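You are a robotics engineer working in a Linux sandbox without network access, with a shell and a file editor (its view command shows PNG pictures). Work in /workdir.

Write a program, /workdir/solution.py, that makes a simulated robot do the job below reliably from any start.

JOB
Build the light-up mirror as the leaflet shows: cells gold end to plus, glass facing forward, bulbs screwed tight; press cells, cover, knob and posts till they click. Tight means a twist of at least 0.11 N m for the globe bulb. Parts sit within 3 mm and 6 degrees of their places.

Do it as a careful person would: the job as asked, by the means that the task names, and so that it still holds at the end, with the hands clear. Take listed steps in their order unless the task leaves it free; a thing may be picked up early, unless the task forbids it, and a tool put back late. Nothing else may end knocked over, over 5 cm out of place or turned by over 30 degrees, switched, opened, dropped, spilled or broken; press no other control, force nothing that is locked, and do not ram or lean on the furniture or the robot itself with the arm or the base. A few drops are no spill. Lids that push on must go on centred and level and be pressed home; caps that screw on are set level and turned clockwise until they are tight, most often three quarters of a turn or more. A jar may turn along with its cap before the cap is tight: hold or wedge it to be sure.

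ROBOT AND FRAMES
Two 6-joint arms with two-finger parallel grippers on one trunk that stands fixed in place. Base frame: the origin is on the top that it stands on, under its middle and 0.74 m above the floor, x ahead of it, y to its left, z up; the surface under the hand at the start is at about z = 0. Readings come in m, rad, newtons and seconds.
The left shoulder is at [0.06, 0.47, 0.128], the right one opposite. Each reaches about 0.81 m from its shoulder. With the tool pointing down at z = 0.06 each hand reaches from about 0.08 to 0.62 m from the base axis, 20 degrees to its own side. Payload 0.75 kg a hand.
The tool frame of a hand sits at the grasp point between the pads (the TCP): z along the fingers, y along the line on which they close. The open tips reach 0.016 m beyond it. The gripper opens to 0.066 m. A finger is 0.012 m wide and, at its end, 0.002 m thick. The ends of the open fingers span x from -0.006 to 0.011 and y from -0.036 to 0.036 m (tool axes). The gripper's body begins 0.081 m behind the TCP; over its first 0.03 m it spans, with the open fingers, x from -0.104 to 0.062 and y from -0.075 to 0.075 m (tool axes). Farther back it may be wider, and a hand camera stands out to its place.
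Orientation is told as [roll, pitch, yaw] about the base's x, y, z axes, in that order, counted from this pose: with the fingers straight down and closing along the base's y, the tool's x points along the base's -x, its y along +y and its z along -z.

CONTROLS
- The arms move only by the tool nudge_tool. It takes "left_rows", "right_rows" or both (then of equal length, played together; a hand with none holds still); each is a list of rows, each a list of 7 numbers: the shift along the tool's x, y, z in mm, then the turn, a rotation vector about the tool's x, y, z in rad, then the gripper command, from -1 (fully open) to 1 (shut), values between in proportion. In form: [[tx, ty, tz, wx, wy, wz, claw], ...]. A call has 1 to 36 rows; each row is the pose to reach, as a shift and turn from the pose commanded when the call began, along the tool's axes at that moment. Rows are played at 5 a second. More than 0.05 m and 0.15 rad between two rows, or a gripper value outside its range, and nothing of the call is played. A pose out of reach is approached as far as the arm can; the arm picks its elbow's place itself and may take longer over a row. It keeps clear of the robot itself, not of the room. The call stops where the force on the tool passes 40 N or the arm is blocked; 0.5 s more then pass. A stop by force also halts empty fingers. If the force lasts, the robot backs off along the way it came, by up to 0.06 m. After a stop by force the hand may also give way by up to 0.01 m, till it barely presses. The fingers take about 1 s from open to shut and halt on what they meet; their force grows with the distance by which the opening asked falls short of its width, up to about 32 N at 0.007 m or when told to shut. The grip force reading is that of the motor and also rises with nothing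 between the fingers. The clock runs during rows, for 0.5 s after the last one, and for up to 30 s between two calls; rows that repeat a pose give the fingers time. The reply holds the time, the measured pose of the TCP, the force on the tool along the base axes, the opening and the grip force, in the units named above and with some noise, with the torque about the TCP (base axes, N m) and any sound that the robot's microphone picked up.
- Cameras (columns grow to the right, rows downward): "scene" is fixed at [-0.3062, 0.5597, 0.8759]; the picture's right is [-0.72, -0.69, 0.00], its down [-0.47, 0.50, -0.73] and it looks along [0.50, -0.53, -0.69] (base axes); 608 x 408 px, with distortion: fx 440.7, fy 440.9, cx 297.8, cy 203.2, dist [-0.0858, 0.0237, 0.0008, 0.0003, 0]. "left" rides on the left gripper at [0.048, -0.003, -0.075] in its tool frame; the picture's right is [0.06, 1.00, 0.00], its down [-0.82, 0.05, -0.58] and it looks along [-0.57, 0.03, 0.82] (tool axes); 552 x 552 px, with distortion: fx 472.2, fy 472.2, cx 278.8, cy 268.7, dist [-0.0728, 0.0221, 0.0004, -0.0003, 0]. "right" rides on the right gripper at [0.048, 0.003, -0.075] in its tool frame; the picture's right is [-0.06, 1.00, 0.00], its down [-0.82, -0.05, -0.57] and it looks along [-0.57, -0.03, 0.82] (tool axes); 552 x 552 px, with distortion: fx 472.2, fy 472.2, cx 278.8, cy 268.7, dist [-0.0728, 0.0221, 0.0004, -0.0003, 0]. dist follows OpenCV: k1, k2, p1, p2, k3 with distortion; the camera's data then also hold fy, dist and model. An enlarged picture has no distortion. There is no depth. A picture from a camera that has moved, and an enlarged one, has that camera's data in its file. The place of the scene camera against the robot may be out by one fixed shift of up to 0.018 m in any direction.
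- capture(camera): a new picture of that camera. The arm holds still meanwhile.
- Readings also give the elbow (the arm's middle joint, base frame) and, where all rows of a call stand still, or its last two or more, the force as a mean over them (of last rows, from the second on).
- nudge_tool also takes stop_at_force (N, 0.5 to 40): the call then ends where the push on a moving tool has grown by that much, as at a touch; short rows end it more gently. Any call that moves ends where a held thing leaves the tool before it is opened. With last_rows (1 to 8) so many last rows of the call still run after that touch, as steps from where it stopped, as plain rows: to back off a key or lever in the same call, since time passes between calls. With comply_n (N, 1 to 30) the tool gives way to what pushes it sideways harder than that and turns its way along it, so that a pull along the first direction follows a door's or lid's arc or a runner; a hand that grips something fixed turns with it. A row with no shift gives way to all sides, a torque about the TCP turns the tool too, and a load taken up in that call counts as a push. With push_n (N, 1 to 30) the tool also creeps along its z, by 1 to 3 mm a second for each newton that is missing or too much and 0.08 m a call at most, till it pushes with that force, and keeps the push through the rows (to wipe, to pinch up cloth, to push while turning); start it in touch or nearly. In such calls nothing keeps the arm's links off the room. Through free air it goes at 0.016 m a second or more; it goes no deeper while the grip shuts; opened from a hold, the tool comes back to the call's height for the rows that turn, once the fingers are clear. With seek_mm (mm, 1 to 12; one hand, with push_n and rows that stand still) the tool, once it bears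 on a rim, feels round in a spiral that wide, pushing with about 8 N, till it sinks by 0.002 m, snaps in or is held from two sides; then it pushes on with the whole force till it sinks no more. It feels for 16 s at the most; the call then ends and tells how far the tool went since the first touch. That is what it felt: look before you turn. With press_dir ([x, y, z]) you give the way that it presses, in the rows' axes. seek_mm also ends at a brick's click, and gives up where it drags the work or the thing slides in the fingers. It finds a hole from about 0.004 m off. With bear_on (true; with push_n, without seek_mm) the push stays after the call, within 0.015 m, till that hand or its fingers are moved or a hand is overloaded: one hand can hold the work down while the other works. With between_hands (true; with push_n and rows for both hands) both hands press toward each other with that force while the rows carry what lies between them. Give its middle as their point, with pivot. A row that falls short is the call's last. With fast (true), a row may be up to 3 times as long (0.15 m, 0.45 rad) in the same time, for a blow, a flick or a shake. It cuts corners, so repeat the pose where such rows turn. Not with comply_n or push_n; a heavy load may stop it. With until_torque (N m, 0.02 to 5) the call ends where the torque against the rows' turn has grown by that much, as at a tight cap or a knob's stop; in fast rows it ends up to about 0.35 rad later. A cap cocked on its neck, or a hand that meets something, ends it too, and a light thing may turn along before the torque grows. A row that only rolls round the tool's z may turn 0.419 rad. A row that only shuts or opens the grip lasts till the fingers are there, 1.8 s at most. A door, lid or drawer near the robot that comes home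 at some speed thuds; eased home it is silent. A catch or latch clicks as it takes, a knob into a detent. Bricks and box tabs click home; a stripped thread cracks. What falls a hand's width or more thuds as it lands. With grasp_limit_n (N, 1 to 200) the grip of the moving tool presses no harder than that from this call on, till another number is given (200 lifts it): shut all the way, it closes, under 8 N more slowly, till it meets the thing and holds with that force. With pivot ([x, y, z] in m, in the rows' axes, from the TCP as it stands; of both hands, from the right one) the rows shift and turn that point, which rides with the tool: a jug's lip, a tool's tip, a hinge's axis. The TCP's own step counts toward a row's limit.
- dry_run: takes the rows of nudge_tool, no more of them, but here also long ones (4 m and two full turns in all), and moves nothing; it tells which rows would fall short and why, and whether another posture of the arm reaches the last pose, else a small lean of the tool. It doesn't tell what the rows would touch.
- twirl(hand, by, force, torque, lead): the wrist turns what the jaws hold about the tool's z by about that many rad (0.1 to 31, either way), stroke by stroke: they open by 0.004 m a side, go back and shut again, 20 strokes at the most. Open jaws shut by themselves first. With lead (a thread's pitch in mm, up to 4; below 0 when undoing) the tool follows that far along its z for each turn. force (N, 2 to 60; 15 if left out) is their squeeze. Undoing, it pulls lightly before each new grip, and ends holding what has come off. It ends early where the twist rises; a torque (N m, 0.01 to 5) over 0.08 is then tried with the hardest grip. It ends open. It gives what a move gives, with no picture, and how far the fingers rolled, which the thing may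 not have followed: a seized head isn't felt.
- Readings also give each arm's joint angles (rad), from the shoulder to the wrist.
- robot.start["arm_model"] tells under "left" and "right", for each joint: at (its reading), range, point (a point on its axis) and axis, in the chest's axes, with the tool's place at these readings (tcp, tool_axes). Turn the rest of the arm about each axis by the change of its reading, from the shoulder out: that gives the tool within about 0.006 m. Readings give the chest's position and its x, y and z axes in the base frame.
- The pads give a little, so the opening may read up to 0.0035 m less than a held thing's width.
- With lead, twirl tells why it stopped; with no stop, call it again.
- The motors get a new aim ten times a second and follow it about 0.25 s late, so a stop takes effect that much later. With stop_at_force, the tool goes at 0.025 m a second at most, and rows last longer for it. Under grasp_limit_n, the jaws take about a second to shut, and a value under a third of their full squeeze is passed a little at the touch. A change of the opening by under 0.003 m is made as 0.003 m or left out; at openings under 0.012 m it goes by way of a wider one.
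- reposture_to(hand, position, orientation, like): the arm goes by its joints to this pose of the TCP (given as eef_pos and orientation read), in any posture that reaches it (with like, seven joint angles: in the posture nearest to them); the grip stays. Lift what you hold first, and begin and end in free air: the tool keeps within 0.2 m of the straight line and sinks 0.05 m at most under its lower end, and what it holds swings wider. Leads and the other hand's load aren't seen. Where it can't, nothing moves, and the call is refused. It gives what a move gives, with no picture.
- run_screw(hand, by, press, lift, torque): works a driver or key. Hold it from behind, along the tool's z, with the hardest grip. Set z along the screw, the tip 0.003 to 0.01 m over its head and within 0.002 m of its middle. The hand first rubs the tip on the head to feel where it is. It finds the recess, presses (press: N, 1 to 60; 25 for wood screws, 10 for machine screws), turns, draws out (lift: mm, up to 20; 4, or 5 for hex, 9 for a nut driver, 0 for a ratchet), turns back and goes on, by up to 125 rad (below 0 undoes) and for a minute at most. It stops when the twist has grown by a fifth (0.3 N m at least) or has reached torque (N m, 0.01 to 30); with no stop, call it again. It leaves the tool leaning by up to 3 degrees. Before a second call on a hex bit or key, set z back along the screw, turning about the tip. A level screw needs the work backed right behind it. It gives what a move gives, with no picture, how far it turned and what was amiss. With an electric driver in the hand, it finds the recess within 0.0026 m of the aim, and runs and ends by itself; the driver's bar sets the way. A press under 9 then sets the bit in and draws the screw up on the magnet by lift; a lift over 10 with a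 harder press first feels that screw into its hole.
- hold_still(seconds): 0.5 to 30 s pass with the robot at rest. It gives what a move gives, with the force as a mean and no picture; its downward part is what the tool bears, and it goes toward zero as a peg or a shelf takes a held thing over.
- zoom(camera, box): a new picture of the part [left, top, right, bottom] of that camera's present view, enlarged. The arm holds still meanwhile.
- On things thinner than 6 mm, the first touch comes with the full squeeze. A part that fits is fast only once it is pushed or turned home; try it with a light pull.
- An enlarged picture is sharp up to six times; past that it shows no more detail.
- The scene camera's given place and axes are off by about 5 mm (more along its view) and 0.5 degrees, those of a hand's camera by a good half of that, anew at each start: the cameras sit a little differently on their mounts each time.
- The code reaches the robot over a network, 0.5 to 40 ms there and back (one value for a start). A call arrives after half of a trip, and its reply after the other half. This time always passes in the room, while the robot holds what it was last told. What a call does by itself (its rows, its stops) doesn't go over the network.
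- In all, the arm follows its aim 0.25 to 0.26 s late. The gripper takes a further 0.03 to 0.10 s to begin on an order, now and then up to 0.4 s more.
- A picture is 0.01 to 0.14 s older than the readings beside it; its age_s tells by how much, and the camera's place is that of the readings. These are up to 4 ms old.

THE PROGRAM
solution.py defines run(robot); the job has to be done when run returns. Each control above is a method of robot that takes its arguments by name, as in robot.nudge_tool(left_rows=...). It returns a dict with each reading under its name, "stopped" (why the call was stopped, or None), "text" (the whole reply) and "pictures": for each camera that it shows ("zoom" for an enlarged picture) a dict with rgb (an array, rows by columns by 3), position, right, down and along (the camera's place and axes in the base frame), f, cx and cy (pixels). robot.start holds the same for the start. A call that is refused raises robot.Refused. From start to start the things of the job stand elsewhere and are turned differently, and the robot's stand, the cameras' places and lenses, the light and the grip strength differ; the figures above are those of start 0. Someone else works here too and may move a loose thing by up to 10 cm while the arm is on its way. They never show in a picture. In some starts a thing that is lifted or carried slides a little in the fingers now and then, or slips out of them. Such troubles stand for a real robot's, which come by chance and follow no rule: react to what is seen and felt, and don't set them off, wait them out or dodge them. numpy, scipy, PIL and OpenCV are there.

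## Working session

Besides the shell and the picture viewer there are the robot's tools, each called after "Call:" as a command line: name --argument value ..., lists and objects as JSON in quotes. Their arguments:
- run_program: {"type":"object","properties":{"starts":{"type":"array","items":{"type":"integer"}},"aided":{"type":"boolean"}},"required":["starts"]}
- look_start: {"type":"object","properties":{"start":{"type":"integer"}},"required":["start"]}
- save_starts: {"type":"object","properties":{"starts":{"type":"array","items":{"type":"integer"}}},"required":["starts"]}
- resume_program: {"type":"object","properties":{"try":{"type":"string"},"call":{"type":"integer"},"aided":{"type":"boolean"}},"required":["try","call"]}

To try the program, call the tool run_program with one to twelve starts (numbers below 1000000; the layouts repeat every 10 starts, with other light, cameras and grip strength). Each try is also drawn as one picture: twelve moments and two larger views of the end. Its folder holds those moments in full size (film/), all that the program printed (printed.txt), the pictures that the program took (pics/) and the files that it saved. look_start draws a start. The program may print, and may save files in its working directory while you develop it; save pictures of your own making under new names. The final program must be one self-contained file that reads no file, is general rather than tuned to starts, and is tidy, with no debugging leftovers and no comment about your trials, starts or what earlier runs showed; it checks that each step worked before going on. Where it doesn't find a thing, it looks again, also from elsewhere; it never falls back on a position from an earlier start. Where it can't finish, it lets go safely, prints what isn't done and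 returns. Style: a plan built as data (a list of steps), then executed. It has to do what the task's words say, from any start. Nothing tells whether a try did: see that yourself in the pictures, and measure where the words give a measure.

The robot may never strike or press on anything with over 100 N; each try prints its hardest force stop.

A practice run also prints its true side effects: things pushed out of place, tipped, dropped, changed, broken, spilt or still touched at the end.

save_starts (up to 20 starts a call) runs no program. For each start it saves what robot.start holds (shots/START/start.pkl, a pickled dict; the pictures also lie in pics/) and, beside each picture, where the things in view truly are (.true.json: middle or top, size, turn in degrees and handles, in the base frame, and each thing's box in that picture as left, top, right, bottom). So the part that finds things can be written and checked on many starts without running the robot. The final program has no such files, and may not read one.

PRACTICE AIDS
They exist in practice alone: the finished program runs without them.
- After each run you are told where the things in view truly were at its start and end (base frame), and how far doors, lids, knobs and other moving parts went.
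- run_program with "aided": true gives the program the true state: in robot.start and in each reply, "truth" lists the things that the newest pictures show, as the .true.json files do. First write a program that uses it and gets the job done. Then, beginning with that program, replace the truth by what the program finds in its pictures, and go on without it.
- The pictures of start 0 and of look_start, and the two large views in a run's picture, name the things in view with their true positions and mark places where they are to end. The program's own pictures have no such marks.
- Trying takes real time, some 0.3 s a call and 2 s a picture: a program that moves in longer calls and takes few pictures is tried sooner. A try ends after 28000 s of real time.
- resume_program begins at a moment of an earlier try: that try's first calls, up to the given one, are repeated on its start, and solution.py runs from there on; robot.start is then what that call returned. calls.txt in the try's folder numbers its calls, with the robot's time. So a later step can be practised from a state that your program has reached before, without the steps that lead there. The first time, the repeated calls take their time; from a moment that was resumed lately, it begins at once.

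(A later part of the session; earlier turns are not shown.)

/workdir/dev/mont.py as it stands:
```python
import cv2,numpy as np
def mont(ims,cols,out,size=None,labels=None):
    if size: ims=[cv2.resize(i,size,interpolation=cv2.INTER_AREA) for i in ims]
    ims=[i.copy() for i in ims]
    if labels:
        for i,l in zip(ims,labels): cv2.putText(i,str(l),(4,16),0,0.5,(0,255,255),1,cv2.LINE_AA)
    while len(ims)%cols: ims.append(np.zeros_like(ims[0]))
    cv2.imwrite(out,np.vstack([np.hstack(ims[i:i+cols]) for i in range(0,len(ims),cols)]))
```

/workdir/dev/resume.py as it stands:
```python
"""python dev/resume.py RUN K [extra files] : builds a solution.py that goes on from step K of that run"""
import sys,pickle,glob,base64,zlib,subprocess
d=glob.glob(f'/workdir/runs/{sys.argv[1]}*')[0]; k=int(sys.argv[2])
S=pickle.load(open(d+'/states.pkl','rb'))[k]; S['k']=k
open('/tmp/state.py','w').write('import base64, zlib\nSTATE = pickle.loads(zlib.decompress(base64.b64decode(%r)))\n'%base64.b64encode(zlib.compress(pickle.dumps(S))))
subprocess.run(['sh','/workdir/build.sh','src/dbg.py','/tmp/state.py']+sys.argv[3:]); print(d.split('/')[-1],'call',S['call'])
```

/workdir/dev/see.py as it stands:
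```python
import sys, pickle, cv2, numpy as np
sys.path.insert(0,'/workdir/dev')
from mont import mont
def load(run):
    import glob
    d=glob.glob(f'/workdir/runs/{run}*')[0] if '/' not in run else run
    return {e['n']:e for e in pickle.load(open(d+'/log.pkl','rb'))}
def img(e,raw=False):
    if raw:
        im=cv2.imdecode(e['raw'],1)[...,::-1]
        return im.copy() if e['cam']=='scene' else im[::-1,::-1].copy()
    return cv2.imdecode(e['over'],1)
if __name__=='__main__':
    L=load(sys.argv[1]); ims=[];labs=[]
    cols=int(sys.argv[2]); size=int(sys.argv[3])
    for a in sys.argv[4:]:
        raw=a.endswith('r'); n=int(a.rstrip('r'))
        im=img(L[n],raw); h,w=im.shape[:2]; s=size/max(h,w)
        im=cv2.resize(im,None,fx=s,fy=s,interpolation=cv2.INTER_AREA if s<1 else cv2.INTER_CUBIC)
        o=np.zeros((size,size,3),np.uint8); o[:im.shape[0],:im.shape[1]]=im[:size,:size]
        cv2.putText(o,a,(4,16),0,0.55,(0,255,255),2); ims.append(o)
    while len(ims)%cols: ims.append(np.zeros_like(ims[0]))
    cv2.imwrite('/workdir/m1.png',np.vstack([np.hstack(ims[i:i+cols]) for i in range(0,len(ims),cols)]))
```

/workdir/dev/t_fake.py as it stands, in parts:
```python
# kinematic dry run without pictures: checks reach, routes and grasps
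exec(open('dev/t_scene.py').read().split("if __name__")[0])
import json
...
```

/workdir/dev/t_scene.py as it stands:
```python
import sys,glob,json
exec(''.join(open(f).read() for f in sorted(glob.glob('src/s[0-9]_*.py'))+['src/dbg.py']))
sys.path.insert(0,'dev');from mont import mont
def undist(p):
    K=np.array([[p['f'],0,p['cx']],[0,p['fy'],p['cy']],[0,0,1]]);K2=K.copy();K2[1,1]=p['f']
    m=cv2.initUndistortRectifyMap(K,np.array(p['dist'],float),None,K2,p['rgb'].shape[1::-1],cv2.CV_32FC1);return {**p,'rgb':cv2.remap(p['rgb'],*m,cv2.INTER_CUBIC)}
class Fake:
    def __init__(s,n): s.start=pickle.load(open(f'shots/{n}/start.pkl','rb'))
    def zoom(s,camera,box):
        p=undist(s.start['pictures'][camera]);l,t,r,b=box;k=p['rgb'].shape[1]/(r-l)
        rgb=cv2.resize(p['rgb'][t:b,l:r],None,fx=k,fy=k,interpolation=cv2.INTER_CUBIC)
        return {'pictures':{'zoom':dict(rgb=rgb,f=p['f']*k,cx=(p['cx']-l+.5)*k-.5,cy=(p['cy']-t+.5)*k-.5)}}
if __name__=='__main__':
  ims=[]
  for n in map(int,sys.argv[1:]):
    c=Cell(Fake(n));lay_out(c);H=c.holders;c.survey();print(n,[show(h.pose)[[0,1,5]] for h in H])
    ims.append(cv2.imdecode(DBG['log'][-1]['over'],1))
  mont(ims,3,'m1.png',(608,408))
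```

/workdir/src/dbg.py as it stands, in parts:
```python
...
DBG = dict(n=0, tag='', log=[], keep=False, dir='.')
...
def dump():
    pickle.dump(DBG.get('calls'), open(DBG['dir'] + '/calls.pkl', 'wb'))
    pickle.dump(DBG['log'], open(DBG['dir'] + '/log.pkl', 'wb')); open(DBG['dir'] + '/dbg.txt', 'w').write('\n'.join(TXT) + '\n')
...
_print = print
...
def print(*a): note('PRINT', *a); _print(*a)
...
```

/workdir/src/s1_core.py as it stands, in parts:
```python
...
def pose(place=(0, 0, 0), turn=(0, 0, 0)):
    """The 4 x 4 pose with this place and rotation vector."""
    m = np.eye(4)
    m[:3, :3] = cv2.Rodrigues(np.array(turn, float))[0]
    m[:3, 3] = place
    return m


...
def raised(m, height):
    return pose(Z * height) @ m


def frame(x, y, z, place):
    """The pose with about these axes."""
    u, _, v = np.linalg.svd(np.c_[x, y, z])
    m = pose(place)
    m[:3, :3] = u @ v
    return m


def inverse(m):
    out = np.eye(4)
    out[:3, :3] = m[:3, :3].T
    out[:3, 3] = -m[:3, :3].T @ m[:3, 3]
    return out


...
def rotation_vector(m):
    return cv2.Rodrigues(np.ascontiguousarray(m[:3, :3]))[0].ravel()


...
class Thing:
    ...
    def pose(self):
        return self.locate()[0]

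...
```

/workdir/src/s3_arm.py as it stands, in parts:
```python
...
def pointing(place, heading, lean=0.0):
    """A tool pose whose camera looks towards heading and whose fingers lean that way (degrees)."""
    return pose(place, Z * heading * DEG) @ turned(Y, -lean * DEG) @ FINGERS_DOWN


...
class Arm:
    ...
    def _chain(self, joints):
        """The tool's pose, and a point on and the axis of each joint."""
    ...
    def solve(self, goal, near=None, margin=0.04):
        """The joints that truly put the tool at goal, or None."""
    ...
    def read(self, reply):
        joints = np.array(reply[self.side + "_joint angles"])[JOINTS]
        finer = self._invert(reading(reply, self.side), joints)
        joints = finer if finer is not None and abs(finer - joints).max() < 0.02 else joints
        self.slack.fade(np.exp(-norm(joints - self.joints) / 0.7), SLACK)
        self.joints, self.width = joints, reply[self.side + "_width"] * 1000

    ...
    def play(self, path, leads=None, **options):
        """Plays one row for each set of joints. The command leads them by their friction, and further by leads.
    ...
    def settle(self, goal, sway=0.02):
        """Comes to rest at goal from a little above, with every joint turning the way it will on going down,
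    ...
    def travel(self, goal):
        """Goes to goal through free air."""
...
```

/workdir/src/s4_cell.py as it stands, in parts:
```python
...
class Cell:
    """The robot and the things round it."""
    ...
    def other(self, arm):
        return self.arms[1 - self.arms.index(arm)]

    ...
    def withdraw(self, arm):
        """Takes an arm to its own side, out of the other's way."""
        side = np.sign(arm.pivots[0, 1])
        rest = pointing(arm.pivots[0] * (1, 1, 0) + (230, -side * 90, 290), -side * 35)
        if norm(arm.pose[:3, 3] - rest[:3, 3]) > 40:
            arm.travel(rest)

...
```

View /workdir/m1.png

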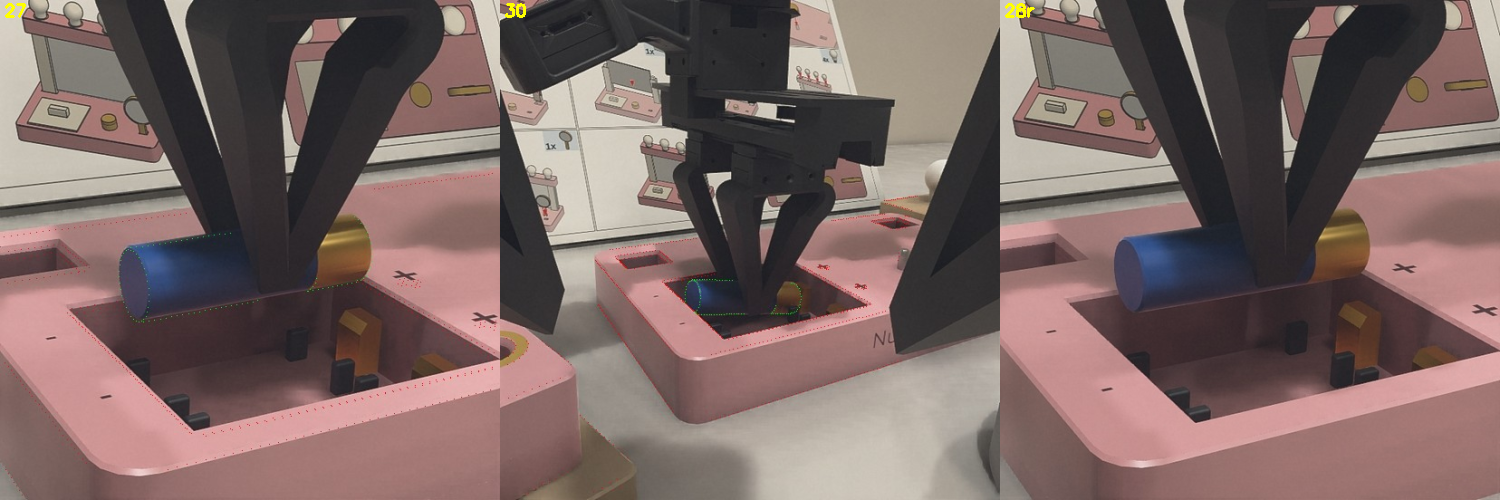

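```bash
cd /workdir && ls runs/020_start5/pics | sed -n '47,58p' | tr '\n' ' '; python - <<'E'
import json,glob,numpy as np
np.set_printoptions(precision=2,suppress=True,linewidth=200)
fs=sorted(glob.glob('/workdir/runs/020_start5/pics/*.json'))
fs=[f for f in fs if 'true' not in f]
for f in fs[22:32]:
    j=json.load(open(f)); print(f[-16:],np.array(j['position'])*1000,np.array(j['along'])*1000,j.get('age_s'))
print(j.keys())
E
cat > /tmp/x.py <<'E'
def work_through(fs):
    cell = DBG['cell']; rng = np.random.default_rng(1); out = []
    r = cell.robot.zoom(camera='left', box=[0,0,552,552]); _print(sorted(r.keys()))
    for arm, goal in ((cell.arms[1], pointing((167, 62, 80), 90)), (cell.arms[0], pointing((221, -97, 170), -90, 20))):
        cell.withdraw(cell.other(arm)); arm.travel(goal); arm.settle(goal); arm.settle(goal)
        for rep in range(8):
          for sway, rows in ((20,8),(20,3),(20,1),(40,8),(40,4),(40,2),(40,1),(80,3),(12,1)):
            g = pose(rng.uniform(-1,1,3)) @ goal
            joints, above = arm.solve(g, arm.aim), arm.solve(raised(g, 10), arm.aim)
            back = 1.5 * (above - joints) * sway / 20
            back = np.where(back < -0.002, -1, 1) * np.maximum(abs(back), sway / 1000 * np.array([0.8, 0.6, 0.8, 1, 1, 1]))
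            start = joints + back
            arm.play([*np.linspace(arm.aim, start, 4)[1:], *np.linspace(start, joints, rows + 1), joints])
            e = arm.joints - arm.aim; m = arm.pose[:3,3] - g[:3,3]
            arm.play([arm.aim])
            out.append((arm.side, sway, rows, e, m, arm.joints - arm.aim))
    pickle.dump(out, open('out.pkl', 'wb'))
E
python dev/resume.py 020_start5 0 /tmp/x.py
```

```text
072_zoom.json 072_zoom.png 075_zoom.json 075_zoom.png 076_zoom.json 076_zoom.png 080_zoom.json 080_zoom.png 081_zoom.json 081_zoom.png 090_zoom.json 090_zoom.png cs/070_zoom.json [ 159.7 -270.5  141.2] [ -26.   582.9 -812.1] 0.045
cs/072_zoom.json [162.3  13.3 145.3] [   4.9  570.2 -821.5] 0.039
cs/075_zoom.json [219.5 272.8 203. ] [-158.1 -843.7 -513.1] 0.033
cs/076_zoom.json [219.4 272.8 202.8] [-158.4 -843.5 -513.3] 0.023
cs/080_zoom.json [-67.5 189.6 140.2] [ 822.5 -457.3 -338.4] 0.044
cs/081_zoom.json [-67.5 189.8 139.8] [ 821.6 -457.4 -340.1] 0.048
cs/090_zoom.json [-66.8 190.7 138.3] [ 821.7 -456.4 -341.6] 0.041
cs/099_zoom.json [-66.7 190.9 138. ] [ 821.7 -456.1 -341.9] 0.05
cs/111_zoom.json [-66.5 191.  138. ] [ 821.7 -455.8 -342.2] 0.044
cs/120_zoom.json [-66.5 191.  138. ] [ 821.7 -455.7 -342.3] 0.053
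dict_keys(['position', 'right', 'down', 'along', 'f', 'cx', 'cy', 'age_s'])
020_start5 call 40
```

Call:
resume_program --try "020_start5" --call 40

```text
start 5: the program ran to its end; ended at 550 s after 297 calls; force stops 0; side effects: none; picture: runs/021_start5/film.png
truly, at the start (base frame, m): mirror panel middle [0.155, 0.338, 0.066], turned 16.0 degrees; bulb rail middle [0.189, 0.219, 0.04], turned 16.0 degrees; round magnifier middle [0.172, 0.278, 0.055], turned 16.0 degrees; blue cell middle [0.16, -0.224, 0.031], turned -86.0 degrees; blue cell middle [0.167, -0.31, 0.031], turned -86.0 degrees; battery cover middle [0.086, -0.238, 0.033], turned -86.0 degrees; dimmer knob middle [0.093, -0.327, 0.031], turned -86.0 degrees; grooved post middle [0.09, 0.255, 0.084], turned -74.0 degrees; grooved post middle [0.254, 0.302, 0.084], turned -74.0 degrees; globe bulb middle [0.219, -0.222, 0.035], turned -86.0 degrees; globe bulb middle [0.225, -0.302, 0.035], turned -86.0 degrees; globe bulb middle [0.278, -0.218, 0.035], turned -86.0 degrees; globe bulb middle [0.285, -0.298, 0.035], turned -86.0 degrees; frame holder middle [0.172, 0.278, 0.012], turned -74.0 degrees; bulb holder middle [0.177, -0.266, 0.014], turned -86.0 degrees; mirror leaflet middle [0.439, -0.005, 0.133], turned -90.0 degrees
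truly, at the end (base frame, m): mirror panel middle [0.155, 0.338, 0.066], turned 16.0 degrees; bulb rail middle [0.189, 0.219, 0.04], turned 16.0 degrees; round magnifier middle [0.172, 0.278, 0.055], turned 16.0 degrees; blue cell middle [0.16, -0.224, 0.031], turned -86.0 degrees; blue cell middle [0.167, -0.31, 0.031], turned -86.0 degrees; battery cover middle [0.086, -0.238, 0.033], turned -86.0 degrees; dimmer knob middle [0.093, -0.327, 0.031], turned -86.0 degrees; grooved post middle [0.09, 0.255, 0.084], turned -74.0 degrees; grooved post middle [0.254, 0.302, 0.084], turned -74.0 degrees; globe bulb middle [0.219, -0.222, 0.035], turned -86.0 degrees; globe bulb middle [0.225, -0.302, 0.035], turned -86.0 degrees; globe bulb middle [0.278, -0.218, 0.035], turned -86.0 degrees; globe bulb middle [0.285, -0.298, 0.035], turned -86.0 degrees; frame holder middle [0.172, 0.278, 0.012], turned -74.0 degrees; bulb holder middle [0.177, -0.266, 0.014], turned -86.0 degrees
['0.96 times; it has an f, cx and cy of its own', 'pictures', 'stopped', 'text']
not done: press cell, press cell, press cover, press knob, press post, press post, set mirror, set rail, set bulb, screw bulb, set bulb, screw bulb, set bulb, screw bulb, set bulb, screw bulb, set magnifier
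real 429 pics 0
```

```bash
cd /workdir && cat > /tmp/an.py <<'E'
import pickle,numpy as np,glob,sys
np.set_printoptions(precision=1,suppress=True,linewidth=200)
O=pickle.load(open(glob.glob(f'/workdir/runs/{sys.argv[1]}*/out.pkl')[0],'rb'))
for key in dict.fromkeys(o[:3] for o in O):
    R=[o for o in O if o[:3]==key]; e=np.array([r[3] for r in R])*1e3; m=np.array([r[4] for r in R]); d=np.array([r[5]-r[3] for r in R])*1e3
    print(key,'mean',e.mean(0),'sd',e.std(0),'xyz sd',m.std(0).round(2).tolist(),'creep',abs(d).max())
E
python /tmp/an.py 021
```

```text
('right', 20, 8) mean [-0.7  2.8  2.1  1.3  0.8  0. ] sd [1.3 3.2 5.2 2.1 4.1 2.3] xyz sd [0.52, 0.42, 0.99] creep 2.8853169250648847
('right', 20, 3) mean [-1.3  1.4  2.4  0.4 -0.4  0.5] sd [1.8 5.6 9.9 2.1 5.3 1.9] xyz sd [0.68, 1.16, 1.02] creep 3.3085150978086064
('right', 20, 1) mean [-3.1 -2.1  5.7  0.1 -1.   0.4] sd [ 1.9  5.9 12.5  2.1  7.3  2.2] xyz sd [1.4, 1.37, 2.09] creep 4.5921918918982385
('right', 40, 8) mean [-1.   3.  -0.3 -0.5  1.1 -1.3] sd [1.3 3.7 6.2 3.1 3.3 3.4] xyz sd [0.71, 0.67, 0.61] creep 2.4972891951979825
('right', 40, 4) mean [-1.3 -0.6  6.7  1.  -2.3  0.8] sd [2.3 3.1 2.4 1.3 2.3 2.5] xyz sd [1.04, 0.57, 1.31] creep 5.5486120067961275
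('right', 40, 2) mean [-1.8  3.3 -0.7 -0.6  1.2  1.1] sd [3.5 5.2 8.7 2.  5.4 4.5] xyz sd [1.67, 0.93, 1.02] creep 2.6995948279775472
('right', 40, 1) mean [-2.6 -0.2  2.8 -0.2  0.4  0.7] sd [3.  5.2 9.9 2.1 7.7 3.6] xyz sd [1.54, 1.05, 1.21] creep 5.807778639981387
('right', 80, 3) mean [-2.5  4.5 -2.7 -0.4  2.2  1. ] sd [ 2.7  5.4 11.8  1.8  7.2  2.6] xyz sd [1.51, 1.16, 1.69] creep 5.743280286062302
('right', 12, 1) mean [-1.   3.5 -0.4 -0.4  1.6 -0.9] sd [ 2.1  8.  14.8  1.4  9.5  2.1] xyz sd [1.0, 1.62, 1.15] creep 2.2260289987019455
('left', 20, 8) mean [-1.5  1.6  2.5  3.2 -3.7 -2.1] sd [1.7 1.4 2.7 2.  2.5 2.6] xyz sd [0.83, 0.39, 0.61] creep 2.2632667691931116
('left', 20, 3) mean [-0.7  3.9 -3.6  0.9  2.  -0.1] sd [1.1 4.3 9.8 1.6 6.2 2.2] xyz sd [0.64, 0.7, 1.0] creep 4.834678596693398
('left', 20, 1) mean [-2.7  1.1  4.   1.1 -4.1  0.2] sd [2.  4.2 7.8 2.1 4.9 2.7] xyz sd [0.92, 0.77, 1.02] creep 7.621222618663603
('left', 40, 8) mean [ 0.7  2.9 -1.  -1.   1.   0.7] sd [1.9 2.  5.1 4.  4.3 3.5] xyz sd [0.43, 0.49, 0.84] creep 3.8473307334380147
('left', 40, 4) mean [-0.9  3.6 -1.5 -1.1  0.8  0.4] sd [2.1 2.7 6.1 2.6 5.6 2.8] xyz sd [0.62, 0.65, 0.59] creep 3.033110748247525
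('left', 40, 2) mean [-2.6  2.3  2.  -1.1 -1.5  2.2] sd [ 2.   5.1 10.2  2.9  7.9  3.1] xyz sd [0.75, 0.81, 0.92] creep 3.3523762254754064
('left', 40, 1) mean [-2.8  0.8  3.9 -0.8 -2.3  2.7] sd [1.8 4.9 8.7 3.  5.2 3.6] xyz sd [1.25, 0.54, 0.75] creep 3.9250890184673315
('left', 80, 3) mean [-1.8  0.6  4.2  0.2 -3.   0.4] sd [1.7 3.  5.2 1.6 4.6 2.5] xyz sd [0.86, 0.42, 0.7] creep 2.716290554017453
('left', 12, 1) mean [-1.6 -0.   4.5 -0.9 -3.6  1. ] sd [ 1.6  4.6 10.5  1.4  5.1  2. ] xyz sd [0.96, 1.07, 1.94] creep 4.423994894370509
```

```bash
cd /workdir && cat > /tmp/an2.py <<'E'
import sys,glob,json
exec(open('dev/t_scene.py').read().split("if __name__")[0])
from see import load
run='020_start5'; L=load(run); S=pickle.load(open(f'runs/{run}/states.pkl','rb'))[0]
class R: pass
r=R(); r.start=dict(S['start']); r.start['pictures']={a:{**p,'rgb':np.zeros(p['rgb'],np.uint8)} for a,p in r.start['pictures'].items()}
c=Cell(r)
calls=open(f'runs/{run}/calls.txt').read().split('\n')
fs=[f for f in sorted(glob.glob(f'runs/{run}/pics/*zoom.json'),key=lambda f:int(f.split('/')[-1].split('_')[0]))]
seen={}
for n,e in L.items(): seen.setdefault(e['call'],e)
print(len(fs),len(seen))
C=pickle.load(open(f'runs/{run}/calls.pkl','rb'))
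for f,(call,e) in list(zip(fs,seen.items()))[:75]:
    if e['cam']=='scene': continue
    j=json.load(open(f)); i=['left','right'].index(e['cam']); a=c.arms[i]
    cam=frame(j['right'],j['down'],j['along'],np.array(j['position'])*1000)
    tool=a._chain(e['arms'][i][2])[0]
    d=inverse(tool@a.camera.link.anchor)@cam
    last=max([x['n'] for x in C if x['side']==e['cam'] and x['n']<call],default=0)
    _print(e['n'],e['cam'][0],call-last,d[:3,3].round(1),(rotation_vector(d)*1e3).round(1),end=' | ' if e['n']%2 else '\n')
E
python /tmp/an2.py
```

```text
187 187Traceback (most recent call last):
  File "/tmp/an2.py", line 18, in <module>
    tool=a._chain(e['arms'][i][2])[0]
                  ~~~~~~~~~^^^
IndexError: list index out of range
```

```bash
cd /workdir; ls; ls src dev; wc -l src/*.py; cat build.sh
```

```text
build.sh
dev
m1.png
m2.png
pics
runs
shots
solution.py
src
src_v1
start0
dev:
M004.pkl
M004b.pkl
S004.pkl
bsee.py
bundle.py
bundle2.py
fing.py
fr1.py
fr2.py
fr3.py
geo_fing.py
geo_plinth.py
geo_plinth2.py
kin.py
kin1.pkl
kin1.py
kin2.py
kin3.py
kin4.py
lib0.py
lib1.py
log009.pkl
meas.py
mont.py
r003
r004
r005_0
r005_1
r005_2
reach.py
resume.py
see.py
stitch.py
sub.py
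t_fake.py
t_scene.py
tr.py
txt.sh
vis.py

src:
dbg.py
only.py
s1_core.py
s2_kit.py
s3_arm.py
s4_cell.py
s5_job.py
  111 src/dbg.py
    2 src/only.py
  617 src/s1_core.py
  146 src/s2_kit.py
  295 src/s3_arm.py
  239 src/s4_cell.py
  456 src/s5_job.py
 1866 total
#!/bin/sh
# build.sh            -> final solution.py ; build.sh a.py b.py -> with dev files appended
cd /workdir
if [ $# -eq 0 ]; then cat src/s[0-9]_*.py | grep -v '^ *note(' > solution.py; else cat src/s[0-9]_*.py "$@" > solution.py; fi
```

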